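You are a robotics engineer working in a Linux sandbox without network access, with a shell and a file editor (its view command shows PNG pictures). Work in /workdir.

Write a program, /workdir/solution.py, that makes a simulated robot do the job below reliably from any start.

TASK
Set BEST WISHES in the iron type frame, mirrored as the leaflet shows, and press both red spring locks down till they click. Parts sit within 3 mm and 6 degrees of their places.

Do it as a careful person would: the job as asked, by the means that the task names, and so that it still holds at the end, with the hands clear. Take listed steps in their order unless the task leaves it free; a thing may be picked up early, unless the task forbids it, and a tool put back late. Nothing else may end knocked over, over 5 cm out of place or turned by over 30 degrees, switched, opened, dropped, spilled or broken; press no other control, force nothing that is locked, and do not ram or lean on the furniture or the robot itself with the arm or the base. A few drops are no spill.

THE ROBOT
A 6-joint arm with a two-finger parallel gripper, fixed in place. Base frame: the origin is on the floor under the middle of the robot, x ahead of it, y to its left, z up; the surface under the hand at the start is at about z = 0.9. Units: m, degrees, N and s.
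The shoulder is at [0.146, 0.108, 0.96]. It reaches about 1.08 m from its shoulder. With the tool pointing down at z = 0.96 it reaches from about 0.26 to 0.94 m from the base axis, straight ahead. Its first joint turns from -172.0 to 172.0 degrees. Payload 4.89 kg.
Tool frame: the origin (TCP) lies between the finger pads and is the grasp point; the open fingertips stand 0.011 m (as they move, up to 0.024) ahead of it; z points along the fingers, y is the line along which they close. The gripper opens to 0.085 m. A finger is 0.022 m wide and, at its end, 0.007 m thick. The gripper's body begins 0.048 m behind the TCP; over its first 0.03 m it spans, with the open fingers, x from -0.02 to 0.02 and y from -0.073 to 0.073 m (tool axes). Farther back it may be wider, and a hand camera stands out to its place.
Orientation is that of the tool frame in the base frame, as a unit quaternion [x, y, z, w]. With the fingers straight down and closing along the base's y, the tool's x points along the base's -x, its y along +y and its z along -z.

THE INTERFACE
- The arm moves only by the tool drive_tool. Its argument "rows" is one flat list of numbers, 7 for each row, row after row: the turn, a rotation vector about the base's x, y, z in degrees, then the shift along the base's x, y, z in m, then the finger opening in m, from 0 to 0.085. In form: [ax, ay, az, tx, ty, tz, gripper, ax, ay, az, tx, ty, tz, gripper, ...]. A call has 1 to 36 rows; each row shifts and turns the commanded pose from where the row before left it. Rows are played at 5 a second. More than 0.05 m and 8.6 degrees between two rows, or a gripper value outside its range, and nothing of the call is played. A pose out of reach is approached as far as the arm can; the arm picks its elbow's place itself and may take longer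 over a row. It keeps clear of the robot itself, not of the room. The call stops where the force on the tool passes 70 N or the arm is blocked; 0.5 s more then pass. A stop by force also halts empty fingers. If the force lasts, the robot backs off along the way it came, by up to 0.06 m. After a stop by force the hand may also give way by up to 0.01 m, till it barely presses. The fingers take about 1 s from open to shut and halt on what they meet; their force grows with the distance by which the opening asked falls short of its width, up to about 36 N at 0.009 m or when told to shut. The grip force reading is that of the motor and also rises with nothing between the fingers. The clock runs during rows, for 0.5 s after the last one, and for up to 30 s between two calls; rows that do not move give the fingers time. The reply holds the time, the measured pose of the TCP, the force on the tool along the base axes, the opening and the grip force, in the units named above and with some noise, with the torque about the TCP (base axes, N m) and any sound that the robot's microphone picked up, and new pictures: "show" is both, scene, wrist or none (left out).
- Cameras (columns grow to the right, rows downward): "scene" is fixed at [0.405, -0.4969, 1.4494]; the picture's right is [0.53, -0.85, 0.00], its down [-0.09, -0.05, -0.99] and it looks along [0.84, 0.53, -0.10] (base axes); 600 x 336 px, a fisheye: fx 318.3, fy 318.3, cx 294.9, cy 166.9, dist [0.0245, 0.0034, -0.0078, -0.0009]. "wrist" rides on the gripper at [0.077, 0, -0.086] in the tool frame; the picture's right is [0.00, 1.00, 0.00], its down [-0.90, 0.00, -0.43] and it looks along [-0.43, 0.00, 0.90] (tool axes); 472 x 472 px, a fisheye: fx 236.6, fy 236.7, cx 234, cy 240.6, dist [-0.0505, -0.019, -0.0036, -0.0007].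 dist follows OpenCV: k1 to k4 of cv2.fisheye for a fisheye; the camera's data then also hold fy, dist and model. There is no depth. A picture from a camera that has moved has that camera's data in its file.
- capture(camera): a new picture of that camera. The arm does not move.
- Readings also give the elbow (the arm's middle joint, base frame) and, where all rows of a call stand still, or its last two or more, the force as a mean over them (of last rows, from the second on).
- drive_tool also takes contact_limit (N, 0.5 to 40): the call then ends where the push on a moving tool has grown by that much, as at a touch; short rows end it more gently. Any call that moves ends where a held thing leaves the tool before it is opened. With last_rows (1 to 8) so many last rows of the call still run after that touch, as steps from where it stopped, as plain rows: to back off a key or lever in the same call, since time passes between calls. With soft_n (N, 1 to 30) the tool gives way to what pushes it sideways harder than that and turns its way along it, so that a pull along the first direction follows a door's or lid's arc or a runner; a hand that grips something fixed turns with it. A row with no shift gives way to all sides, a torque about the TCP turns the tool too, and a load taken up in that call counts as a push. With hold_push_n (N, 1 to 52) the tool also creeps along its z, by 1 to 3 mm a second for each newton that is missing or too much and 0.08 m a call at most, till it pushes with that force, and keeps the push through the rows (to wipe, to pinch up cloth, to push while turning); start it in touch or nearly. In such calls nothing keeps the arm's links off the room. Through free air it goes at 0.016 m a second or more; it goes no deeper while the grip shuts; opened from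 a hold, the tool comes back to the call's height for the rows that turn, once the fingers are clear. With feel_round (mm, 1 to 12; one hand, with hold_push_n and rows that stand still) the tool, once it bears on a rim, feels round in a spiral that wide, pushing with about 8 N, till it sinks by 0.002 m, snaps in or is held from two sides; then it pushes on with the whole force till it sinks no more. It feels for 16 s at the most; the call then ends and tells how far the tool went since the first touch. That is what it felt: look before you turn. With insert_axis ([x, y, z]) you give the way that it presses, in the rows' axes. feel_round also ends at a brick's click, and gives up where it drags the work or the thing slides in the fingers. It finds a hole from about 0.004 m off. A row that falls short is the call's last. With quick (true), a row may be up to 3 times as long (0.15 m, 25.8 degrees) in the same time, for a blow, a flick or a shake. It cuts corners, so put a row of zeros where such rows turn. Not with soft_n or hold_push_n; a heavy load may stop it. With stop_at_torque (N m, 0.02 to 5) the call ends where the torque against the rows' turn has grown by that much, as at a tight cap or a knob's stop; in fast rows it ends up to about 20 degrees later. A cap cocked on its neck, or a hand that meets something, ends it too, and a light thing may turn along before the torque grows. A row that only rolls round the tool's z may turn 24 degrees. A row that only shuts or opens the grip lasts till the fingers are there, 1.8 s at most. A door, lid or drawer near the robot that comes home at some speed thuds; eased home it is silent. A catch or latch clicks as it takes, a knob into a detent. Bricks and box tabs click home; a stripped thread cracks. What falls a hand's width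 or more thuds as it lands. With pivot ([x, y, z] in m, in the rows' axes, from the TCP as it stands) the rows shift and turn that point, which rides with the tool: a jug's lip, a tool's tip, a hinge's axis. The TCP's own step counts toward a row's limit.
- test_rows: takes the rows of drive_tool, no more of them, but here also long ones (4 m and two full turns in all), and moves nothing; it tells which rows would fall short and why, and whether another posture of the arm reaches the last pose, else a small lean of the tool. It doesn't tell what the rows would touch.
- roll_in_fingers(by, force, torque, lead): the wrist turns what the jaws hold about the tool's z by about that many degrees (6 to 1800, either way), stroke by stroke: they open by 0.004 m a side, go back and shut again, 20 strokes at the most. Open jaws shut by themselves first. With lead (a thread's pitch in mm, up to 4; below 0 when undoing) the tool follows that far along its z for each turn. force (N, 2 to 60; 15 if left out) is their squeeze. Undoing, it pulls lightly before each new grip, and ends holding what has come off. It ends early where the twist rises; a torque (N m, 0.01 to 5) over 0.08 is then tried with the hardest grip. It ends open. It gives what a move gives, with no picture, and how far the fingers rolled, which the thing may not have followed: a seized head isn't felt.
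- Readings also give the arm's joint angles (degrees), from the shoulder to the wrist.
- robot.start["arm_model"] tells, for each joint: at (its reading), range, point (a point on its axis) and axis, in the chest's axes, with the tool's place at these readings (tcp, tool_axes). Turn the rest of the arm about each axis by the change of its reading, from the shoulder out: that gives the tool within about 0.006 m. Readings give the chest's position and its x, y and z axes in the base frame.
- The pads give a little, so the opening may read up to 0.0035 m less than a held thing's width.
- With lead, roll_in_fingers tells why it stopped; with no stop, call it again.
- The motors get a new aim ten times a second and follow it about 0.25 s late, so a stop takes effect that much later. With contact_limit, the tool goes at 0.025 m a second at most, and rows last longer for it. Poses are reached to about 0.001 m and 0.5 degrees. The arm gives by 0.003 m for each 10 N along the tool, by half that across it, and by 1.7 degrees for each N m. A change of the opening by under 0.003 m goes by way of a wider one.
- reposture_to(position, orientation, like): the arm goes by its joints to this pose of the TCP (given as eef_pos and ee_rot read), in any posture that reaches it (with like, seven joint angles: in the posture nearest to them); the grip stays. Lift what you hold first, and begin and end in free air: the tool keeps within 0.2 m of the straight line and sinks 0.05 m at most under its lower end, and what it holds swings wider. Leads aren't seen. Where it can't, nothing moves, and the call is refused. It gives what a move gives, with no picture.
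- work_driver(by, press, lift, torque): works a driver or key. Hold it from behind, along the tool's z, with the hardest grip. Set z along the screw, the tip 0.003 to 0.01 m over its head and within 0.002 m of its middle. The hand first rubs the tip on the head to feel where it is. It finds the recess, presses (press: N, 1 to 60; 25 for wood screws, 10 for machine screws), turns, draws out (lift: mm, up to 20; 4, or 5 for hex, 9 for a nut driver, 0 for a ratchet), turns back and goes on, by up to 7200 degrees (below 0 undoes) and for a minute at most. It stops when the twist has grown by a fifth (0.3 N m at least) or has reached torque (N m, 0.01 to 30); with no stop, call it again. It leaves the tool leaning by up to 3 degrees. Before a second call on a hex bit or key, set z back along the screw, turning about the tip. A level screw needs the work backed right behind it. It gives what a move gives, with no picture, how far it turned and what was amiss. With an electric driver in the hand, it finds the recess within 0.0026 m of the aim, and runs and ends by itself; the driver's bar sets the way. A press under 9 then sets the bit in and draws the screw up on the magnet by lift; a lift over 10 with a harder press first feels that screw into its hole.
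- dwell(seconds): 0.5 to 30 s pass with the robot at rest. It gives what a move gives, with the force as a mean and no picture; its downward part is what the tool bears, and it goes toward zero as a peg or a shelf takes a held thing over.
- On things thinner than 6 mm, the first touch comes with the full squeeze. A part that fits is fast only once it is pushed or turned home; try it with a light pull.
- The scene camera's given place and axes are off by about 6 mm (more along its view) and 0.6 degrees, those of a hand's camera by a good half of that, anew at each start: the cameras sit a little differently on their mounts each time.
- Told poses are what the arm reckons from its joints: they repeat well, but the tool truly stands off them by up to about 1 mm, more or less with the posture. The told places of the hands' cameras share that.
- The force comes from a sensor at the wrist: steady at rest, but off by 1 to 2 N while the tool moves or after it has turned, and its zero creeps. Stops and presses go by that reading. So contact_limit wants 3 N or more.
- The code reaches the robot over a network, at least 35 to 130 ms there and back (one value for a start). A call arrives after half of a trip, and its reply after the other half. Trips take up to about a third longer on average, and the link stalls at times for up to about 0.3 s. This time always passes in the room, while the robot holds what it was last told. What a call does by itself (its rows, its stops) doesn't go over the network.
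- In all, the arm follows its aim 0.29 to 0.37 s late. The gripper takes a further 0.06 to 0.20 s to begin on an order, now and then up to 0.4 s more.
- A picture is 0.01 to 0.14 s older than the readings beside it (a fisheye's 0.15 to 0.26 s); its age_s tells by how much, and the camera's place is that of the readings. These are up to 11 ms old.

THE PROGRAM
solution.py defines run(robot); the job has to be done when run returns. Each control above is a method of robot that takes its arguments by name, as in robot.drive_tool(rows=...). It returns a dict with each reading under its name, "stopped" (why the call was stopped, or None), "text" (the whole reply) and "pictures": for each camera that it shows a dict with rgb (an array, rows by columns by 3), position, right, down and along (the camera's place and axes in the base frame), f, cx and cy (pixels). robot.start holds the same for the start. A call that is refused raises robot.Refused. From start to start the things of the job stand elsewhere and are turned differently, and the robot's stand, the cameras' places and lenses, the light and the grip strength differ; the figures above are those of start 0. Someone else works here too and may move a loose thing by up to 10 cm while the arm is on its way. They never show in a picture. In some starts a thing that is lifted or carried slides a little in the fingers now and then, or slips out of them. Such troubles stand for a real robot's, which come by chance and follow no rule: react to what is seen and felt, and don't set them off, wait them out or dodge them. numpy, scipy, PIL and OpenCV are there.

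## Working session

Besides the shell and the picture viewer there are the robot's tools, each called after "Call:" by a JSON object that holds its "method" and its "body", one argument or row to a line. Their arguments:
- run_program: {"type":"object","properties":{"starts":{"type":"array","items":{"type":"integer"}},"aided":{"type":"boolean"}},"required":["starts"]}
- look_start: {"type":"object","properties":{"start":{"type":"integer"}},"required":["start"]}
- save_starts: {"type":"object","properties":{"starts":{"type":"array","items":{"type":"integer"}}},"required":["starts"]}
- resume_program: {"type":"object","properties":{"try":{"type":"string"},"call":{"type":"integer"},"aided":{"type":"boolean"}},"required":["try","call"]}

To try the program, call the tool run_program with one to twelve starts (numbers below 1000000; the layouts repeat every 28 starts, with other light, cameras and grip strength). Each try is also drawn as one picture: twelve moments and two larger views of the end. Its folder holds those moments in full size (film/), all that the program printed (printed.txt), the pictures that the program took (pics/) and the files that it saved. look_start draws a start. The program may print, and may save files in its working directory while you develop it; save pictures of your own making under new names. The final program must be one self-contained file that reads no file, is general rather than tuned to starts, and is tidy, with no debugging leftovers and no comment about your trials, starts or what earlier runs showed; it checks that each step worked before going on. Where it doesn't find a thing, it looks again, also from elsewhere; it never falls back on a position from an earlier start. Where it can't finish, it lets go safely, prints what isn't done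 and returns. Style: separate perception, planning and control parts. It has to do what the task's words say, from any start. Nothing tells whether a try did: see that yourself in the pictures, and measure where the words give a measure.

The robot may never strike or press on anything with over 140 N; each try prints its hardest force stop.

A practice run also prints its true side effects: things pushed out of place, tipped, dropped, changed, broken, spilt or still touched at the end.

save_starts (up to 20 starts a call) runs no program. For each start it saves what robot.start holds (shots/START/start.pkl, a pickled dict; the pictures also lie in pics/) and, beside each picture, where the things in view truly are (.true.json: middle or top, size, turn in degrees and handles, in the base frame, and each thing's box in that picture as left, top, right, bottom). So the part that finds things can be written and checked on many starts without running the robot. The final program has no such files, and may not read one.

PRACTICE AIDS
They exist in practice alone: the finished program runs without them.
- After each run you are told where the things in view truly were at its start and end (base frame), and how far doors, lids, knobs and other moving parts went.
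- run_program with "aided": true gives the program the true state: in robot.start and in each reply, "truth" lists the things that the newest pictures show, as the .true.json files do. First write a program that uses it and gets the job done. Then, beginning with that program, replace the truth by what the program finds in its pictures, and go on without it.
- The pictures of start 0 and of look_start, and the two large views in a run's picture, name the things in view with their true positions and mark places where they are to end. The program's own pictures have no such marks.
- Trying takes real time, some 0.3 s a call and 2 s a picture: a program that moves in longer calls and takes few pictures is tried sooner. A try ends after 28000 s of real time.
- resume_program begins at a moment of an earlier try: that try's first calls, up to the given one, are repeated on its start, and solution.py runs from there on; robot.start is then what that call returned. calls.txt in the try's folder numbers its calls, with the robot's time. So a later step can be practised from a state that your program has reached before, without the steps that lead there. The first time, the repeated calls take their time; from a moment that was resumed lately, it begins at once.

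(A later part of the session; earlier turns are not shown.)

```bash
cd /workdir && cat src/0_head.py src/a_geometry.py src/b_view.py src/c_frame.py
```

```text
import collections
import contextlib
import functools
import itertools

import cv2
import numpy as np
from scipy import ndimage
from scipy.optimize import least_squares
from scipy.spatial import ConvexHull
from scipy.spatial.transform import Rotation

PLATE = (90.0, 65.0, 13.0)      # half length, half width and height of the frame's plate
POCKET = (51.0, 27.8)           # half length and half width
NOTCH = (56.4, 6.3)
RIM = 23.0
CAMERA = np.array([77.0, 0.0, -86.0])       # the wrist camera's place in the tool frame
CAMERA_AXIS = np.array([-0.43, 0.0, 0.90])
TRAY_FLOOR, TRAY_RIM = 4.0, 11.0
FLOORS = (0.0, TRAY_FLOOR, PLATE[2], RIM, 28.0, 36.0)     # heights that a part may rest on
WORK_AREA = ((-360.0, -245.0), (462.0, 310.0))      # round the frame; other people's things lie beyond
FRONT_STRIP = ((-103.0, -215.0), (103.0, -80.0))    # where parts are put down to be gripped anew
HEADROOM = 43.0
STILL = ((0, 0, 0), (0, 0, 0))
LEAFLET = (420.0, 310.0, 30.0)  # width, length up its slope, and how far it leans back
CHASE = (66.0, 41.0)
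FINGER = 22.0
SURE = 0.83                     # the least score of a find that is relied on
SLACK = 0.6                     # how far the camera may be off its reckoned place in one view
READ = 0.72                     # the least score of a mark that counts as seen
ROWS = ("*BEST*", "WISHES")
# ----------------------------------------------------------------------------
# Geometry. Lengths are in millimetres and angles in degrees throughout.
# ----------------------------------------------------------------------------

UP = np.array([0.0, 0.0, 1.0])


def turn(vector):
    """The rotation matrix of a rotation vector."""
    return cv2.Rodrigues(np.radians(np.asarray(vector, float)))[0]


def turn_vector(matrix):
    return Rotation.from_matrix(matrix).as_rotvec(degrees=True)


def wrap(angle):
    return (angle + 180.0) % 360.0 - 180.0


def bearing(vector):
    return float(np.degrees(np.arctan2(vector[1], vector[0])))


def unit(vectors):
    return vectors / np.maximum(np.linalg.norm(vectors, axis=-1, keepdims=True), 1e-9)


def towards(angle):
    return turn(UP * angle)[:, 0]


def apart(first, second):
    """The level distance between two points."""
    return float(np.linalg.norm((first - second)[:2]))


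def lattice(*axes):
    """All combinations of the given coordinates, as rows."""
    return np.stack(np.meshgrid(*axes, indexing="ij"), -1).reshape(-1, len(axes)).astype(float)


class Pose:
    """A rigid placement; called on points, it maps them into its parent's axes."""

    def __init__(self, rotation=None, position=(0, 0, 0)):
        self.R = np.eye(3) if rotation is None else np.array(rotation, float)
        self.t = np.array(position, float)

    @staticmethod
    def level(position, yaw=0.0):
        return Pose(turn(UP * yaw), position)

    def __mul__(self, other):
        return Pose(self.R @ other.R, self(other.t))

    def __call__(self, points):
        return np.asarray(points, float) @ self.R.T + self.t

    def inverse(self):
        return Pose(self.R.T, -self.R.T @ self.t)

    def moved(self, shift, spin=(0, 0, 0)):
        """Shifted along the parent's axes, and turned about them where it stands."""
        return Pose(turn(spin) @ self.R, self.t + shift)

    @property
    def yaw(self):
        return bearing(self.R[:, 0])
# ----------------------------------------------------------------------------
# Perception
# ----------------------------------------------------------------------------

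def tool_pose(reply):
    return Pose(Rotation.from_quat(reply["ee_rot"]).as_matrix(), 1000 * np.array(reply["eef_pos"]))


def inkiness(light, warmth, size):
    """How much darker and colder than its surroundings each cell of a picture is."""
    dark = cv2.morphologyEx(np.log(np.maximum(light, 4)), cv2.MORPH_BLACKHAT, np.ones((size, size)))
    cold = cv2.morphologyEx(cv2.GaussianBlur(warmth, (0, 0), 1), cv2.MORPH_BLACKHAT, np.ones((13, 13)))
    return np.sqrt(dark * cold)


class View:
    """One picture of the wrist camera and the place that it was taken from."""

    def __init__(self, reply, mount=None, screened=lambda eye, point: False):
        self.screened = screened
        self.picture = picture = reply["pictures"]["wrist"]
        self.tool = tool_pose(reply)
        self.opening = 1000 * reply["grip_width"]
        self.told_axes = np.array([picture[k] for k in ("right", "down", "along")], float).T
        self.rgb = np.asarray(picture["rgb"], np.float32)
        self.maps = {}
        told_offset = (1000 * np.array(picture["position"]) - self.tool.t) @ self.told_axes
        self.remount(np.r_[told_offset, 0, 0, 0] if mount is None else mount)

    def remount(self, mount):
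        """Set the camera's offset from the TCP and its twist against its told axes."""
        self.mount = mount
        self.camera = Pose(self.told_axes, self.tool.t) * Pose(turn(mount[3:]), mount[:3])

    def project(self, points):
        local = (np.asarray(points, float) - self.camera.t) @ self.camera.R
        radius = np.maximum(np.hypot(local[..., 0], local[..., 1]), 1e-9)
        angle = np.minimum(np.arctan2(radius, local[..., 2]), 1.3)
        (k1, k2, k3, k4), square = self.picture["dist"], angle * angle
        scale = angle * (1 + square * (k1 + square * (k2 + square * (k3 + square * k4)))) / radius
        return np.stack([self.picture["cx"] + self.picture["f"] * scale * local[..., 0],
                         self.picture["cy"] + self.picture["fy"] * scale * local[..., 1]], -1)

    def feature(self, name):
        if name not in self.maps:
            red, green, blue = np.moveaxis(self.rgb + 4, 2, 0)
            self.maps[name] = np.ascontiguousarray({
                "light": lambda: (red + green) / 2,
                "bare": lambda: red - 0.55 * blue,
                "ink": lambda: -np.log(np.maximum(red - 0.55 * blue, 1) + 8),
                "wood": lambda: red - blue,
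                "warmth": lambda: np.log(red / blue),
                "red": lambda: red - green,
                "redness": lambda: np.log(red / green),
                "stain": self.stain,
                "blush": lambda: cv2.GaussianBlur(
                    np.clip(self.feature("redness") - self.wood_redness - 0.08, 0, 0.3), (0, 0), 2),
                "clear": self.unmasked}[name](), np.float32)
        return self.maps[name]

    def wood_redness(self):
        wood = (self.feature("warmth") > 0.25) & (self.feature("clear") > 0.5)
        return float(np.median(self.feature("redness")[wood])) if wood.any() else 0.15

    def stain(self):
        """How near each pixel is to small, dark and cold marks, such as ink makes on wood."""
        ink = inkiness(self.feature("bare"), self.feature("warmth"), 9) * self.feature("clear")
        return cv2.GaussianBlur(cv2.dilate(np.minimum(ink, 0.6), np.ones((5, 5))), (0, 0), 2)

    def unmasked(self):
        """1 where the picture shows the room, 0 on the hand and outside the lens's circle."""
        mask = np.zeros(self.rgb.shape[:2], np.uint8)
        centre = int(self.picture["cx"]), int(self.picture["cy"])
        cv2.circle(mask, centre, min(mask.shape) // 2 - 10, 1, -1)
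        for low, high in hand_boxes(self.opening)[:-2]:
            for ys in itertools.pairwise(np.linspace(low[1], high[1], 2 + int((high[1] - low[1]) / 20))):
                pixels = self.project(self.tool(lattice((low[0], high[0]), ys, (low[2], high[2]))))
                cv2.fillConvexPoly(mask, cv2.convexHull(np.round(pixels).astype(np.int32)), 0)
        return mask

    def at_pixels(self, name, pixels):
        flat = pixels.reshape(-1, pixels.shape[-2], 2).astype(np.float32)
        method = cv2.INTER_NEAREST if name == "clear" else cv2.INTER_CUBIC
        return cv2.remap(self.feature(name), flat, None, method).reshape(pixels.shape[:-1])

    def sample(self, name, points):
        return self.at_pixels(name, self.project(points))

    def shows(self, points):
        return self.sample("clear", np.atleast_2d(points)) > 0.5

    def edges(self, name, points, along, outward, reach, sign=1):
        """Seek, across each modelled edge point, the steepest outward rise of a feature.

        Gives the pixels found, the picture's normals there and the slopes."""
        pixels = self.project(points)
        tangent = unit(self.project(points + 0.1 * along) - pixels)
        normal = tangent[:, ::-1] * [1, -1]
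        normal *= np.sign(((self.project(points + 0.1 * outward) - pixels) * normal).sum(1))[:, None]
        steps = np.arange(-reach - 2, reach + 2.01, 0.25)
        line = pixels[:, None] + steps[:, None] * normal[:, None]
        profile = np.mean([self.at_pixels(name, line + side * tangent[:, None])
                           for side in (-1.5, -0.5, 0.5, 1.5)], 0)
        slope = 4 * sign * ndimage.gaussian_filter1d(profile, 2.5, axis=1, order=1, mode="nearest")
        peak = 8 + slope[:, 8:-8].argmax(1)
        before, top, after = (slope[np.arange(len(peak)), peak + k] for k in (-1, 0, 1))
        bend = np.minimum(before - 2 * top + after, -1e-6)
        offset = steps[peak] + 0.25 * np.clip(0.5 * (before - after) / bend, -1, 1)
        found = pixels + offset[:, None] * normal
        valid = (top >= before) & (top >= after) & (self.at_pixels("clear", found) > 0.5)
        return found, normal, np.where(valid, top, 0)


def hand_boxes(opening):
    """Boxes (low and high corner, tool axes) that hold the fingers, their links, the body and the camera."""
    half, tip = opening / 2, fingertip_reach(opening)
    link = np.linspace(half + 31, 64 + half / 5, 4)
    finger = ((11, half, half + 7, tip - 14, tip), (11, half, half + 13, tip - 38, tip - 14),
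              (19, half, half + 14, tip - 62, tip - 38), (14, half + 14, half + 22, tip - 62, tip - 41),
              (14, half + 22, link[0], tip - 54, tip - 45), (14, half, link[1], tip - 66, tip - 54),
              (14, 0, link[2], tip - 80, tip - 66), (14, 0, link[3], -100, tip - 80))
    boxes = [((-width, min(side * inner, side * outer), back), (width, max(side * inner, side * outer), front))
             for side in (-1, 1) for width, inner, outer, back, front in finger]
    return boxes + [((-20, -40, -78), (20, 40, -48)), ((-57, -45, -300), (44, 45, -78)),
                    ((44, -20, -130), (100, 20, -84))]


def fingertip_reach(opening):
    """How far the fingertips stand ahead of the TCP."""
    return float(np.interp(opening, (0, 20, 40, 60, 85), (23.7, 23.4, 21.7, 18.2, 11.0)))


def box_points(low, high, spacing):
    """Points spread over the faces of a box."""
    points = lattice(*(np.linspace(a, b, 2 + int((b - a) / spacing)) for a, b in zip(low, high)))
    return points[(np.isclose(points, low) | np.isclose(points, high)).any(1)]

def rim_points(half_x, half_y, z, margin, spacing=4.0):
    """Points on a level rectangle's sides, with their directions along and outward."""
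    points, outward = [], []
    for side in (-1, 1):
        for x in np.linspace(margin - half_x, half_x - margin, max(2, int(2 * half_x / spacing))):
            points.append((x, side * half_y, z))
            outward.append((0, side, 0))
        for y in np.linspace(margin - half_y, half_y - margin, max(2, int(2 * half_y / spacing))):
            points.append((side * half_x, y, z))
            outward.append((side, 0, 0))
    outward = np.array(outward, float)
    return np.array(points, float), np.cross(outward, UP), outward


def search_frame(view, table, empty=True):
    """The frame's rough pose from its cold plate and brass label on warm wood, and a score."""
    cell, origin = 4.0, np.r_[view.camera.t[:2], table + PLATE[2]]
    steps = cell * np.arange(-125, 126)
    points = (origin + lattice(steps, steps, [0])).reshape(len(steps), len(steps), 3)
    warmth = np.clip(view.sample("warmth", points), -0.2, 0.7)
    warmth[~view.shows(points)] = 0.3
    best = (-1.0, None)
    window = lattice(cell * np.arange(-35, 36), cell * np.arange(-35, 36), [0])
    for yaw in range(0, 360, 5):
        x, y, _ = np.moveaxis((window @ turn(UP * yaw)).reshape(71, 71, 3), 2, 0)
        inside = np.float32((abs(x) < PLATE[0] + 20) & (abs(y) < PLATE[1] + 20)
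                            & (empty | (abs(x) > CHASE[0]) | (abs(y) > CHASE[1])))
        warm = (abs(x) > PLATE[0]) | (abs(y) > PLATE[1]) | ((abs(x) < 36) & (abs(y + 53.5) < 7.5))
        pattern = (warm - (warm * inside).sum() / inside.sum()) * inside
        pattern = (pattern / np.linalg.norm(pattern)).astype(np.float32)
        spread = (cv2.filter2D(warmth * warmth, -1, inside)
                  - cv2.filter2D(warmth, -1, inside) ** 2 / inside.sum())
        score = cv2.filter2D(warmth, -1, pattern) / np.sqrt(np.maximum(spread, 0.01 * inside.sum()))
        peak = np.unravel_index(score.argmax(), score.shape)
        if score[peak] > best[0]:
            best = (float(score[peak]), Pose.level(np.r_[points[peak][:2], table], yaw))
    return best[1], best[0]


def frame_edges(view, frame, reach, empty):
    """The plate's outline, and the rim of the pocket if that is empty, as found in a view."""
    eye = frame.inverse()(view.camera.t)
    points, along, outward = rim_points(*PLATE, margin=12)
    use = ((eye - points) * outward).sum(1) < 10
    sets = [("wood", points[use], along[use], outward[use])]
    if empty:
        points, along, outward = rim_points(*POCKET, RIM, margin=3)
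        use = (((eye - points) * outward).sum(1) < -12) & (abs(points[:, 1]) > NOTCH[1] + 2)
        sets.append(("light", points[use], along[use], outward[use]))
    found = []
    for name, points, along, outward in sets:
        pixels, normals, slopes = view.edges(
            name, frame(points), along @ frame.R.T, outward @ frame.R.T, reach)
        found.append(np.c_[points, pixels, normals][slopes > 4])
    return np.vstack(found)


def edge_errors(view, pose, edges):
    return ((view.project(pose(edges[:, :3])) - edges[:, 3:5]) * edges[:, 5:7]).sum(1)


def fit_frame(view, frame, reaches=(8, 3, 2)):
    """Refine the frame's pose in one view; None if its outline isn't there."""
    for reach in reaches:
        edges = frame_edges(view, frame, reach, empty=False)
        if len(edges) < 40:
            return None
        fit = least_squares(
            lambda p: np.r_[edge_errors(view, frame.moved(p[:3], UP * p[3]), edges), 0.03 * p],
            np.zeros(4), loss="cauchy", f_scale=max(0.4, reach / 6))
        frame = frame.moved(fit.x[:3], UP * fit.x[3])
    fitting = abs(fit.fun[:len(edges)]) < 0.7
    on_ends = abs(edges[:, 0]) == PLATE[0]
    return frame if fitting.mean() > 0.6 and (fitting & on_ends).sum() > 8 else None


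def calibrate(views, frame):
    """Fit the camera's mount and the empty frame's place to views from several sides."""
    mount = views[0].mount
    for reach in (10, 4, 2):
        edges = [frame_edges(view, frame, reach, empty=reach < 10) for view in views]

        def errors(p):
            placed = frame.moved(np.r_[p[6:8], 0], UP * p[8])
            for view in views:
                view.remount(mount + p[:6])
            return np.concatenate([edge_errors(v, placed, e) for v, e in zip(views, edges)] + [0.02 * p])

        fit = least_squares(errors, np.zeros(9), loss="cauchy", f_scale=max(0.4, reach / 6))
        residual = float(np.median(abs(errors(fit.x))))
        mount, frame = mount + fit.x[:6], frame.moved(np.r_[fit.x[6:8], 0], UP * fit.x[8])
    return mount, frame, residual
```

```bash
cd /workdir && cat src/d_parts.py
```

```text
def arc(x, y, radius_x, radius_y, start, end):
    angles = np.radians(np.linspace(start, end, 12))
    return list(zip(x + radius_x * np.cos(angles), y + radius_y * np.sin(angles)))


class Kind:
    """A sort of part. Its axes: origin in the middle of its top, x along the row, z up.

    It is known by a mark that reaches down from its top: a raised letter, or a red body."""

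    def __init__(self, name, size, relief, strokes=(), symmetric=True):
        self.name, self.size = name, np.array(size, float)
        self.relief, self.symmetric, self.lettered = relief, symmetric, bool(strokes)
        self.body = self.size - UP * relief * self.lettered
        self.half = self.size[:2] / 2 - 0.3
        self.span = np.ceil(self.half) + 4
        self.strokes = strokes

    @functools.cache
    def letter(self, blur):
        x, y = np.meshgrid(*(np.arange(-s, s + 0.05, 0.1) for s in self.span))
        face = np.clip(0.5 + 10 * (np.minimum(self.half[0] - abs(x), self.half[1] - abs(y)) - 0.9), 0, 1)
        lines = [np.round(10 * (np.array(s) + self.span)).astype(np.int32) for s in self.strokes]
        ink = face * cv2.polylines(np.zeros_like(face), lines, False, 1, 24)
        return cv2.GaussianBlur(cv2.pyrDown(np.float32(ink)), (0, 0), 5 * blur)

    def ink(self, points, eye=(0, 0, 1e4), blur=0.5):
        """How much the raised letter hides points of the block's shoulder from an eye."""
        slant = (eye - points)[:, :2] / (eye[2] + self.relief)
        heights = np.linspace(0, self.relief, 3)[:, None, None]
        cells = np.float32(5 * (points[:, :2] + heights * slant + self.span))
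        return cv2.remap(self.letter(round(blur, 1)), cells, None, cv2.INTER_LINEAR).max(0)

    def pattern(self, eye, spacing, blur):
        """Points on and round the mark, and how much of it an eye sees at each."""
        if self.lettered:
            points = lattice(*(np.linspace(-h, h, int(2 * h / spacing) + 2) for h in self.half), [-self.relief])
            return points, self.ink(points, eye, blur)
        middle = -UP * self.relief / 2
        sideways = unit(np.cross(eye - middle, (1, 0.01, 0)))
        axes = np.array([np.cross(sideways, unit(eye - middle)), sideways, unit(eye - middle)])

        def outline(*depths):
            corners = (lattice(*zip(-self.size[:2] / 2, self.size[:2] / 2), np.negative(depths)) - middle) @ axes.T
            return ConvexHull(corners[:, :2] / (1 - corners[:, 2:] / np.linalg.norm(eye - middle)))

        def outside(hull):
            return (flat @ hull.equations[:, :2].T + hull.equations[:, 2]).max(1)

        red = outline(0, self.relief)
        flat = lattice(*(np.arange(a - 3, b + 3, spacing) for a, b in zip(red.min_bound, red.max_bound)))
        flat = flat[outside(red) < 3]
        distance = outside(red)
        if eye[2] < -self.relief > -self.size[2]:
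            distance = np.maximum(distance, -outside(outline(self.relief, self.size[2])))
        return middle + flat @ axes[:2], 0.5 - 0.5 * np.tanh(0.85 * distance / blur)


def block(name, width, *strokes, symmetric=False):
    return Kind(name, (width, 21, 23), 1.5, strokes, symmetric)


def across(y):
    return [(-12, y), (12, y)]


def upright(x):
    return [(x, -12), (x, 12)]


S_HALF = arc(0, 4.1, 4.55, 3.9, 158, -55) + [(0, 0)]
LETTERS = {kind.name: kind for kind in (
    block("B", 14.8, upright(4.95), [(6, 8)] + arc(-0.4, 4.1, 3.9, 3.9, 90, 270) + [(5, 0.2)],
          arc(-0.85, -3.9, 4.1, 4.1, 90, 270) + [(6, -8)]),
    block("E", 13.0, upright(4.05), across(8), across(-8), [(4, 0), (-2.7, 0)]),
    block("H", 16.0, upright(-5.55), upright(5.55), across(0), symmetric=True),
    block("I", 8.2, upright(0), symmetric=True),
    block("L", 12.2, upright(3.65), across(-8)),
    block("O", 15.6, arc(0, 2.6, 5.4, 5.4, 0, 180) + arc(0, -2.6, 5.4, 5.4, 180, 360) + [(5.4, 2.6)],
          symmetric=True),
    block("S", 13.9, S_HALF, -np.array(S_HALF), symmetric=True),
    block("T", 14.4, across(8), upright(0)[:1] + [(0, 8)]),
    block("W", 22.0, [(-8.9, 10), (-4.2, -8.8), (0, 7.0), (4.2, -8.8), (8.9, 10)]),
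    block("*", 15.1, [(0, 5.6), (4.7, 0), (0, -5.6), (-4.7, 0), (0, 5.6)], arc(0, 0, 3, 3, 0, 360),
          symmetric=True))}
LOCK = Kind("lock", (14, 21, 21), 5.0)
BAR = Kind("bar", (112, 12, 15), 15.0)


class Part:
    """A part's kind and pose, and how well the pictures agree with that."""

    def __init__(self, kind, pose, score=0.0):
        self.kind, self.pose, self.score = kind, pose, score

    @property
    def centre(self):
        return self.pose((0, 0, -self.kind.size[2] / 2))

    @property
    def box(self):
        width, depth, height = self.kind.size
        return self.pose, (-width / 2, -depth / 2, -height), (width / 2, depth / 2, 0)

    @property
    def is_slanted(self):
        return abs(self.pose.R[2]).max() < 0.994

    @property
    def tumbles(self):
        """How many turns it takes to stand the part up."""
        return 3 if self.is_slanted else round(1 - self.pose.R[2, 2])

    @property
    def is_certain(self):
        """Whether the find can be relied on; a fallen part is only kept after a close look."""
        return self.score > SURE or self.tumbles > 0

    def reach(self, direction):
        """How far the part extends from its centre along a direction."""
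        return float(abs(direction @ self.pose.R) @ self.kind.size / 2)

    @property
    def evidence(self):
        """The score weighed by the mark's area, so that a whole letter beats one of its strokes."""
        return -np.log(1 - min(self.score, 0.97) ** 2) * np.sqrt(self.kind.half.prod())

    def moved(self, shift, spin=(0, 0, 0)):
        return Part(self.kind, self.pose.moved(shift, spin), self.score)

    def within(self, parent):
        return Part(self.kind, parent * self.pose, self.score)


def part_at(kind, rotation, middle, score=0.0):
    """A part with the middle of its body at a point."""
    return Part(kind, Pose(rotation, middle + rotation[:, 2] * (kind.size[2] - kind.body[2] / 2)), score)


def standardised(values):
    values = values - values.mean(-1, keepdims=True)
    return values / np.maximum(np.linalg.norm(values, axis=-1, keepdims=True), 1e-6)


class Match:
    """Compares a view with the way that a part's mark should look in it."""

    def __init__(self, view, part, blur=0.0):
        self.view, self.lettered = view, part.kind.lettered
        eye = part.pose.inverse()(view.camera.t)
        pixel = np.linalg.norm(eye) / view.picture["f"]
        facing = unit(eye) if self.lettered else unit(view.camera.t - part.pose.t)
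        self.usable = facing[2] > 0.45 and not view.screened(view.camera.t, part.pose.t)
        if self.usable:
            points, pattern = part.kind.pattern(eye, max(0.5, pixel), np.hypot(0.75 * pixel, blur))
            clear = view.shows(part.pose(points))
            self.usable = clear.mean() > (0.85 if self.lettered else 0.5)
        if self.usable:
            self.points = points[clear]
            x, y = self.points[:, :2].T
            shading = [x ** 0, x, y, x * x, x * y, y * y] if self.lettered else [x ** 0]
            self.shading = np.linalg.qr(np.transpose(shading))[0]
            self.mark = pattern[clear] > pattern[clear].mean()
            self.pattern = self.detail(pattern[clear])

    def detail(self, values):
        """What is left of some values without their smooth shading, scaled to unit length."""
        return unit(values - self.shading @ (values @ self.shading))

    def errors(self, pose):
        return self.detail(self.view.sample("ink" if self.lettered else "redness", pose(self.points))) - self.pattern

    def score(self, pose):
        return float(1 - (self.errors(pose) ** 2).sum() / 2)


def usable_matches(views, part, blur=0.0):
    return [match for match in (Match(view, part, blur) for view in views) if match.usable]


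def agreement(matches, pose, slack=0.0):
    """The views' mean score for a pose, each with some slack in its place; the nearest count the most."""
    poses = [pose.moved(slack * towards(angle)) for angle in range(0, 360, 60) if slack] + [pose]
    weights = [np.linalg.norm(match.view.camera.t - pose.t) ** -6 for match in matches]
    return float(np.average([max(map(m.score, poses)) for m in matches], weights=weights)) if matches else 0.0


def fit_part(views, part, freedoms, blur=0.0):
    """Refine a part's pose. Each freedom is a row of a shift and a turn, as large as is likely."""
    matches = usable_matches(views, part, blur)
    if not matches:
        return Part(part.kind, part.pose)

    def placed(amounts):
        return part.pose.moved(*np.split(amounts @ freedoms, 2))

    def errors(amounts):
        return np.concatenate([m.errors(placed(amounts)) for m in matches] + [0.02 * amounts])

    def slopes(amounts):
        return np.array([errors(amounts + step) - errors(amounts - step)
                         for step in 0.04 * np.eye(len(amounts))]).T / 0.08

    pose = placed(least_squares(errors, np.zeros(len(freedoms)), slopes, xtol=1e-3, ftol=1e-4, max_nfev=15).x)
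    return Part(part.kind, pose, agreement(matches, pose))


def freedoms(*rows):
    return np.array(rows, float)


SLIDING = freedoms((3, 0, 0, 0, 0, 0), (0, 3, 0, 0, 0, 0), (0, 0, 0, 0, 0, 8))
STANDING = np.vstack([SLIDING, (0, 0, 3, 0, 0, 0)])
NUDGING = freedoms((0.7, 0, 0, 0, 0, 0), (0, 0.7, 0, 0, 0, 0), (0, 0, 0.7, 0, 0, 0))


def level_grid(centre, z, reach, cell=1.0):
    steps = np.arange(-reach, reach + cell / 2, cell)
    return (lattice(steps, steps, [z]) + [*centre[:2], 0]).reshape(len(steps), len(steps), 3)


def peaks(strength, least, spacing):
    """Row and column of each local maximum over a least strength, the strongest first."""
    found = np.argwhere((strength == ndimage.maximum_filter(strength, spacing)) & (strength > least))
    return found[np.argsort(-strength[tuple(found.T)])]


@functools.cache
def letter_bank():
    """Each letter at each turn, on a patch of 29 by 29 mm: labels, masks and patterns."""
    patch = level_grid((0, 0), 0, 14).reshape(-1, 3)
    labels, masks, patterns = [], [], []
    for kind in LETTERS.values():
        for yaw in range(0, 180 if kind.symmetric else 360, 10):
            local = patch @ turn(UP * yaw)
            mask = (abs(local[:, :2]) <= kind.half).all(1)
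            pattern = np.zeros(len(patch))
            pattern[mask] = standardised(kind.ink(local[mask], blur=0.8))
            labels.append((kind, yaw))
            masks.append(mask)
            patterns.append(pattern)
    return labels, np.float32(masks).T, np.float32(patterns).T


def find_letters(view, grid):
    """Upright blocks whose tops lie about at the height of a level grid of 1 mm."""
    light = view.sample("bare", grid)
    ink = cv2.GaussianBlur(inkiness(light, view.sample("warmth", grid), 7) * view.shows(grid), (0, 0), 4)
    labels, masks, patterns = letter_bank()
    windows = np.lib.stride_tricks.sliding_window_view(np.pad(light - light.mean(), 19, "edge"), (29, 29))
    found = []
    for row, column in peaks(ink, 0.02, 13)[:60]:
        patches = windows[row:row + 11, column:column + 11].reshape(121, -1)
        spread = (patches ** 2) @ masks - (patches @ masks) ** 2 / masks.sum(0)
        scores = -(patches @ patterns) / np.sqrt(np.maximum(spread, 9 * masks.sum(0)))
        guesses = {}
        for index in np.argsort(scores.max(0))[-30:]:
            (kind, yaw), place = labels[index], scores[:, index].argmax()
            position = grid[row, column] + [place // 11 - 5, place % 11 - 5, 0]
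            guesses[kind] = Part(kind, Pose.level(position, yaw), scores[place, index])
        guesses = sorted((g for g in guesses.values() if g.score > 0.55), key=lambda g: -g.evidence)
        found += [fit_part([view], guess, SLIDING) for guess in guesses[:2] if has_colours(view, guess)]
    return distinct(part for part in found if part.score > 0.75 and has_ends(view, part))


def has_ends(view, part):
    """Whether a letter's strokes stop where they should, as the line of an edge would not."""
    match = Match(view, part)
    slid = [match.score(part.pose.moved(part.pose.R[:, 1] * way)) for way in (-9, 9)] if match.usable else [1]
    return max(slid) < part.score - 0.12


def find_red_parts(view, grid):
    """Locks and bars whose tops lie about at the height of a level grid of 1 mm."""
    redness = cv2.GaussianBlur(view.sample("redness", grid), (0, 0), 1.5)
    clear = view.shows(grid)
    count, blobs = cv2.connectedComponents(np.uint8(clear & (redness > view.wood_redness + 0.16)))
    found = []
    for cells in (np.argwhere(blobs == k) for k in range(1, count)):
        if not 120 < len(cells) < 4000:
            continue
        spreads, axes = np.linalg.eigh(np.cov(cells.T))
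        position, yaw = grid[0, 0] + [*cells.mean(0), 0], bearing(axes[:, 1])
        if spreads[1] > 20 ** 2:
            guesses = [Part(BAR, Pose.level(position, yaw))]
        else:
            guesses = [Part(LOCK, Pose.level(position, yaw + k)) for k in (0, 45, 90, 135)]
        found += [fit_part([view], fit_part([view], g, SLIDING, blur=2), SLIDING) for g in guesses]
    return distinct(part for part in found if part.score > 0.75 and has_colours(view, part))


def has_colours(view, part):
    """Whether a mark is dark on warm wood if it is a letter, and as red as it should be if not."""
    match = Match(view, part)
    if not match.usable:
        return False
    points = part.pose(match.points)
    mark, ground = points[match.mark], points[~match.mark]
    if part.kind.lettered:
        return (view.sample("warmth", ground).mean() > 0.15
                and view.sample("bare", mark).mean() < 0.8 * view.sample("bare", ground).mean())
    excess = np.median(view.sample("redness", mark)) - view.wood_redness
    return excess > 0.45 if part.kind is LOCK else 0.12 < excess < 0.6


def triangulate(first, views, part, table):
    """Slide a part along its ray in the first view till all views agree, and refine it there."""
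    ray, level = part.pose.t - first.camera.t, table + part.kind.size[2]
    tries = [part.moved(ray * (z - part.pose.t[2]) / ray[2]) for z in level + np.arange(-3, 38, 1.0)]
    matches = usable_matches(views, part, blur=0.7)
    scores = np.array([[m.score(t.pose) for m in matches] for t in tries])
    best = (np.maximum(scores, 0.4) ** 2).sum(1).argmax()
    agreeing, drop = [m.view for m, score in zip(matches, scores[best]) if score > 0.55], np.inf
    if len(agreeing) > 1:
        part = fit_part(agreeing, tries[best], STANDING)
        drop = min((part.pose.t[2] - level - floor for floor in FLOORS), key=abs)
    if abs(drop) < 2.5:
        part = fit_part(agreeing, part.moved(-ray * drop / ray[2]), SLIDING)
    score = agreement(usable_matches(views, part), part.pose, SLACK)
    return Part(part.kind, part.pose, score if abs(drop) < 2.5 else 0.87 * score)


def find_parts(views, table, centre=None, reach=190):
    """The upright parts that the views show, under each camera or round a given centre."""
    found = []
    for view in views:
        grid = level_grid(view.camera.t if centre is None else centre, table + 23, reach)
        for part in find_letters(view, grid) + find_red_parts(view, grid):
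            if not any(p.kind is part.kind and p.score > 0.85 and apart(p.centre, part.centre) < 6 for p in found):
                found.append(triangulate(view, views, part, table))
    return distinct(part for part in found if part.score > 0.76)


def side_kernels(half, yaw):
    """For each side of a level rectangle, its outward direction and a kernel that averages along it."""
    local = (level_grid((0, 0), 0, 17) @ turn(UP * yaw))[..., :2]
    for axis, side in itertools.product((0, 1), (-1, 1)):
        line = (np.clip(1 - abs(local[..., axis] - side * half[axis]), 0, 1)
                * np.clip(half[1 - axis] - 1 - abs(local[..., 1 - axis]), 0, 1))
        yield np.float32(side * turn(UP * yaw)[:2, axis]), np.float32(line / line.sum())


def find_plain_faces(views, grid, half):
    """Middles and contrasts of rectangles on a level grid that are brighter than all round them.

    For each side, those views count the most that look at the shaded wall under it."""
    slopes, weights = 0, 0
    for view in views:
        sight = np.float32(np.moveaxis(unit(view.camera.t - grid), 2, 0))
        trust = cv2.erode(np.float32(view.shows(grid)), np.ones((5, 5))) * sight[2] ** 3
        weight = trust * np.r_[0.9 * sight[:2] / np.maximum(np.hypot(*sight[:2]), 0.3), np.ones_like(sight[2:])]
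        light = cv2.GaussianBlur(np.log(np.maximum(view.sample("light", grid), 4)), (0, 0), 0.8)
        slopes, weights = slopes + weight[:, None] * np.clip(np.gradient(light), -0.09, 0.09), weights + weight

    def fall(outward, kernel):
        blend = np.float32([*outward, 1])
        slope = np.tensordot(np.outer(blend, outward), slopes) / (np.tensordot(blend, weights, 1) + 0.05)
        return np.maximum(cv2.filter2D(-slope, -1, kernel), 0)

    yaws = np.arange(0, 90 if np.ptp(half) < 0.6 else 180, 7.5)
    contrast = np.max([np.prod([fall(*side) for side in side_kernels(half, yaw)], 0) ** 0.25 for yaw in yaws], 0)
    return [(grid[i, j], contrast[i, j]) for i, j in peaks(contrast, 0.05, 15)]


def is_plain_wood(views, point):
    points = point + lattice((-3, 0, 3), (-3, 0, 3), [0])
    seeing = [view for view in views if view.shows(points).all()]
    warmth = [view.sample("warmth", points).min() for view in seeing]
    redness = [view.sample("redness", points).mean() - view.wood_redness for view in seeing]
    return len(seeing) > 1 and np.median(warmth) > 0.08 and np.median(redness) < 0.12


def find_lying_blocks(views, kind, table, centre, reach):
    """Places where a block of a kind's size may lie with plain wood on top, each with its strength."""
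    found = []
    for axis, floor in itertools.product((0, 1), (0, TRAY_FLOOR)):
        grid = level_grid(centre, table + floor + kind.body[axis], reach)
        found += [(top - UP * kind.body[axis] / 2, contrast)
                  for top, contrast in find_plain_faces(views, grid, np.delete(kind.body, axis) / 2)
                  if is_plain_wood(views, top)]
    return found


def find_marks(views, kind, table, centre, reach):
    """Places where the views agree on some ink, or on red, each with its strength."""
    layers = np.array([level_grid(centre, table + z, reach, 2) for z in range(3, 28, 4)])
    total, weight = 0, 0.1
    for view in views:
        trust = view.shows(layers) * unit(view.camera.t - layers)[..., 2] ** 3
        total, weight = total + trust * view.sample("stain" if kind.lettered else "blush", layers), weight + trust
    strength = total / weight
    blobs, count = ndimage.label(strength > (0.18 if kind.lettered else 0.09))
    return [(np.average(layers[blobs == k], 0, strength[blobs == k] ** 4), strength[blobs == k].max())
            for k in range(1, count + 1)]


CORNERS = lattice((-1, 1), (-1, 1), (-1, 1))
NORMALS = np.r_[np.eye(3), -np.eye(3)]
EDGES = np.argwhere(np.triu(CORNERS @ CORNERS.T == 1))
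FACES = np.array([np.flatnonzero(CORNERS @ normal > 0) for normal in NORMALS])
BORDERS = np.float32([[set(edge) <= set(face) for edge in EDGES] for face in FACES])
OVER_FACE = np.float32([np.kron((1 - u, u), (1 - v, v)) for u, v in lattice(*[(0.22, 0.5, 0.78)] * 2)])
QUARTER_TURNS = np.round(Rotation.create_group("O").as_matrix())


class Patch:
    """A view's edges, by direction and at three degrees of blur, on a plane that faces the camera."""

    CELL = 0.5

    def __init__(self, view, kind, centre):
        self.half, self.eye, self.reach = kind.body / 2, view.camera.t, round(kind.size.max() / 2) + 34
        self.range, sight = np.linalg.norm(centre - self.eye), unit(centre - self.eye)
        side = unit(np.cross(sight, (1, 0.01, 0)))
        self.axes = np.float32([side, np.cross(sight, side), sight])
        grid = centre + level_grid((0, 0), 0, self.reach, self.CELL) @ self.axes
        hidden = cv2.erode(np.float32(view.shows(grid)), np.ones((7, 7))) < 0.5
        light, warmth, redness = (view.sample(name, grid) for name in ("light", "warmth", "redness"))
        slopes = np.array([np.gradient(cv2.GaussianBlur(shade, (0, 0), 1.2), self.CELL)
                           for shade in (np.log(np.maximum(light, 4)), 1.5 * warmth, 2 * redness)])
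        along = np.array([np.linalg.norm(np.tensordot(towards(angle)[:2], slopes, (0, 1)), axis=0)
                          for angle in range(0, 180, 15)], np.float32)
        edges = np.maximum(np.roll(along, 6, 0) - 1.5 * along, 0)
        edges = np.where(hidden, 0.2, edges / (edges + 0.05))
        self.edges = [np.array([cv2.GaussianBlur(cv2.dilate(e, np.ones((size, size))), (0, 0), size / 2)
                                for e in edges]) for size in (5, 3, 1)]
        plain = 0.08 / (cv2.GaussianBlur(np.linalg.norm(slopes, axis=(0, 1)), (0, 0), 1.5) + 0.08)
        if kind.lettered:
            plain *= np.clip((warmth - 0.1) / 0.15, 0, 1) * np.clip((view.wood_redness + 0.16 - redness) / 0.06, 0, 1)
        self.plain = np.where(hidden, 0.4, plain)

    def compare(self, rotations, middles, sharpness):
        """For many boxes: how strong each edge is, how much of it shows, and the like for plain faces."""
        corners = np.float32(middles[:, None] + CORNERS * self.half @ rotations.transpose(0, 2, 1) - self.eye)
        local = corners @ self.axes.T
        cells = np.clip((local[..., :2] * self.range / local[..., 2:] + self.reach) / self.CELL + 0.5,
                        0, len(self.plain) - 0.01)
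        eyes = np.einsum("nij,ni->nj", rotations, self.eye - middles)
        facing = np.maximum(eyes @ NORMALS.T - np.tile(self.half, 2), 0) / self.range
        starts, runs = cells[:, EDGES[:, 0]], cells[:, EDGES[:, 1]] - cells[:, EDGES[:, 0]]
        angles = np.round(np.arctan2(runs[..., 1], runs[..., 0]) * 12 / np.pi).astype(int) % 12
        steps = np.float32(np.linspace(0.12, 0.88, 3 + 2 * sharpness))[:, None]
        rows, columns = np.moveaxis((starts[:, :, None] + steps * runs[:, :, None]).astype(int), -1, 0)
        edges = self.edges[sharpness][angles[..., None], rows, columns].mean(-1)
        faces = self.plain[tuple(np.moveaxis((OVER_FACE @ cells[:, FACES]).astype(int), -1, 0))].mean(-1)
        return edges, np.minimum(4 * facing @ BORDERS, 1) * np.linalg.norm(runs, axis=-1), faces, facing


def box_scores(patches, rotations, middles, sharpness):
    """How well boxes are borne out by edges, and by plain wood on all faces but the letter's."""
    edges, lengths, faces, facing = map(np.array, zip(*(p.compare(rotations, middles, sharpness) for p in patches)))
    shown, plain = facing.sum(0) + 1e-6, (faces * facing).sum(0)
    others = np.arange(6) != np.where(shown > 0.3, plain / shown, 9).argmin(1)[:, None]
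    return ((edges * lengths).sum((0, 2)) / lengths.sum((0, 2))
            + np.minimum((plain * others).sum(1) / (shown * others).sum(1), 0.55) / 2)


def ground_heights(boxes, grid):
    """The heights of the tops of some level boxes over a level grid."""
    heights = grid[..., 2].copy()
    for pose, low, high in boxes:
        places = pose.inverse()(grid)[..., :2]
        under = np.all((places > np.add(low[:2], 1.5)) & (places < np.subtract(high[:2], 1.5)), -1)
        heights[under] = np.maximum(heights[under], pose((0, 0, high[2]))[2])
    return heights


def fit_box(views, kind, centre, table, ground):
    """The pose, at any slant, in which a part's body best fits the views round a point, and its score.

    Many poses that rest on the ground are tried at random, and the best are varied in ever finer steps."""
    near = sorted((view for view in views if view.shows(centre + 8 * CORNERS).mean() > 0.7
                   and not view.screened(view.camera.t, centre)), key=lambda v: np.linalg.norm(v.camera.t - centre))
    if len(near) < 2:
        return Pose(position=centre), 0.0
    patches, chance = [Patch(view, kind, centre) for view in near[:6]], np.random.default_rng(0)
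    grid, skin = level_grid(centre, table, 100), box_points(-kind.body / 2, kind.body / 2, 12)
    heights = ground_heights(ground, grid)

    def gaps():
        points = middles[:, None] + skin @ rotations.transpose(0, 2, 1)
        cells = np.clip(points[..., :2] - grid[0, 0, :2] + 0.5, 0, len(grid) - 1).astype(int)
        return (points[..., 2] - heights[cells[..., 0], cells[..., 1]]).min(1)

    count = round(2600 * kind.size.max())
    rotations = Rotation.from_quat(chance.normal(size=(count, 4))).as_matrix()
    middles = np.c_[chance.normal(centre[:2], 9, (count, 2)),
                    chance.uniform(table + 3, heights[80:121, 80:121].max() + 24, count)]
    resting = abs(gaps() - 4) < 8
    rotations, middles = rotations[resting], middles[resting]
    scores = box_scores(patches, rotations, middles, 0)
    for kept, variants, step, sharpness in ((400, 20, 1.3, 0), (200, 25, 1.0, 0), (100, 30, 0.7, 1), (40, 50, 0.5, 1),
                                            (20, 60, 0.3, 2), (8, 100, 0.18, 2), (3, 150, 0.09, 2)):
        parents = np.repeat(np.argsort(-scores)[:kept], variants)
        changes = chance.normal(0, step, (len(parents), 6))
        changes[::variants] = 0
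        rotations = rotations[parents] @ Rotation.from_rotvec(changes[:, 3:] / np.maximum(
            np.roll(kind.body, 1), np.roll(kind.body, 2)) * 2).as_matrix()
        middles = middles[parents] + changes[:, :3]
        scores = box_scores(patches, rotations, middles, sharpness) + 0.03 * np.minimum(gaps() + 3 - sharpness, 0)
        best = scores.reshape(-1, variants).argmax(1) + np.arange(0, len(scores), variants)
        rotations, middles, scores = rotations[best], middles[best], scores[best]
    return Pose(rotations[scores.argmax()], middles[scores.argmax()]), float(scores.max())


def identify(views, box, kind, others=()):
    """The part that fills a box fitted for a kind, as its mark shows it to lie; else with its mark the lowest."""
    upmost = box.R[:, abs(box.R[2]).argmax()]
    lean = np.cross(upmost * np.sign(upmost[2]), UP)
    rotation = turn(np.degrees(lean)) @ box.R if np.linalg.norm(lean) < 0.1 else box.R
    guesses = [part_at(other, rotation @ quarter, box.t) for other in {kind, *others} for quarter in QUARTER_TURNS
               if other.lettered == kind.lettered and abs(abs(quarter) @ other.body - kind.body).max() < 1.7]
    for guess in guesses:
        fit = fit_part(views, fit_part(views, guess, NUDGING, blur=1), NUDGING)
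        if np.linalg.norm(fit.centre - guess.centre) < 3 and any(has_colours(view, fit) for view in views):
            guess.score = fit.score
    unread = min((g for g in guesses if g.kind is kind), key=lambda g: g.pose.R[2, 2])
    return max((g for g in guesses if g.score > READ), key=lambda g: g.evidence, default=unread)


def find_fallen(views, kind, frame, centre, reach, ground, known):
    """Boxes that may hold a fallen part of a kind, away from known places; the likeliest first."""
    table, leads = frame.t[2], []
    for finder in (find_lying_blocks, find_marks)[not kind.lettered:]:
        places = []
        for place, _ in sorted(finder(views, kind, table, centre, reach), key=lambda pair: -pair[1]):
            places += [place] * (not known(place) and all(apart(place, other) > 10 for other in places))
        leads += places[:8]
    leads += [place for place in frame(lattice(range(-75, 76, 30), range(-45, 46, 30), [32]))
              if apart(place, centre) < reach and kind is not BAR]
    fits = sorted((fit_box(views, kind, lead, table, ground) for lead in leads), key=lambda fit: -fit[1])
    return [box for box, score in fits if score > 0.55
            and (kind.lettered or identify(views, box, kind).score > READ)]


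def find_leaflet(views, frame):
    """The pose of the middle of the leaflet's lower edge, where warm wood gives way to paper."""
    best = (-np.inf, None)
    xs, ys = np.arange(-360, 361, 4), np.arange(60, 280, 2)
    for yaw in range(-6, 7, 2):
        pose = frame * Pose.level((0, 0, 0), yaw)
        points = pose(lattice(xs, ys, [0])).reshape(len(xs), len(ys), 3)
        total, weight = 0, 1e-3
        for view in views:
            warmth = np.clip(view.sample("warmth", points), 0.1, 0.35)
            trust = view.shows(points) * unit(view.camera.t - points)[..., 2] ** 4
            trust = np.minimum(trust[:, :-4], trust[:, 4:])
            total, weight = total + trust * (warmth[:, :-4] - warmth[:, 4:]), weight + trust
        drop = ndimage.uniform_filter1d(total / weight, int(LEAFLET[0] / 4), axis=0, mode="constant")
        drop = ndimage.gaussian_filter1d(drop, 1, axis=1)
        i, j = np.unravel_index(drop.argmax(), drop.shape)
        if drop[i, j] > best[0]:
            best = (drop[i, j], Pose(pose.R, points[i, j + 2]))
    return best[1]


def distinct(parts):
    """The best of each cluster of parts found at one place."""
    kept = []
    for part in sorted(parts, key=lambda p: -p.evidence):
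        if all(apart(part.centre, other.centre) > 11 for other in kept):
            kept.append(part)
    return kept
```

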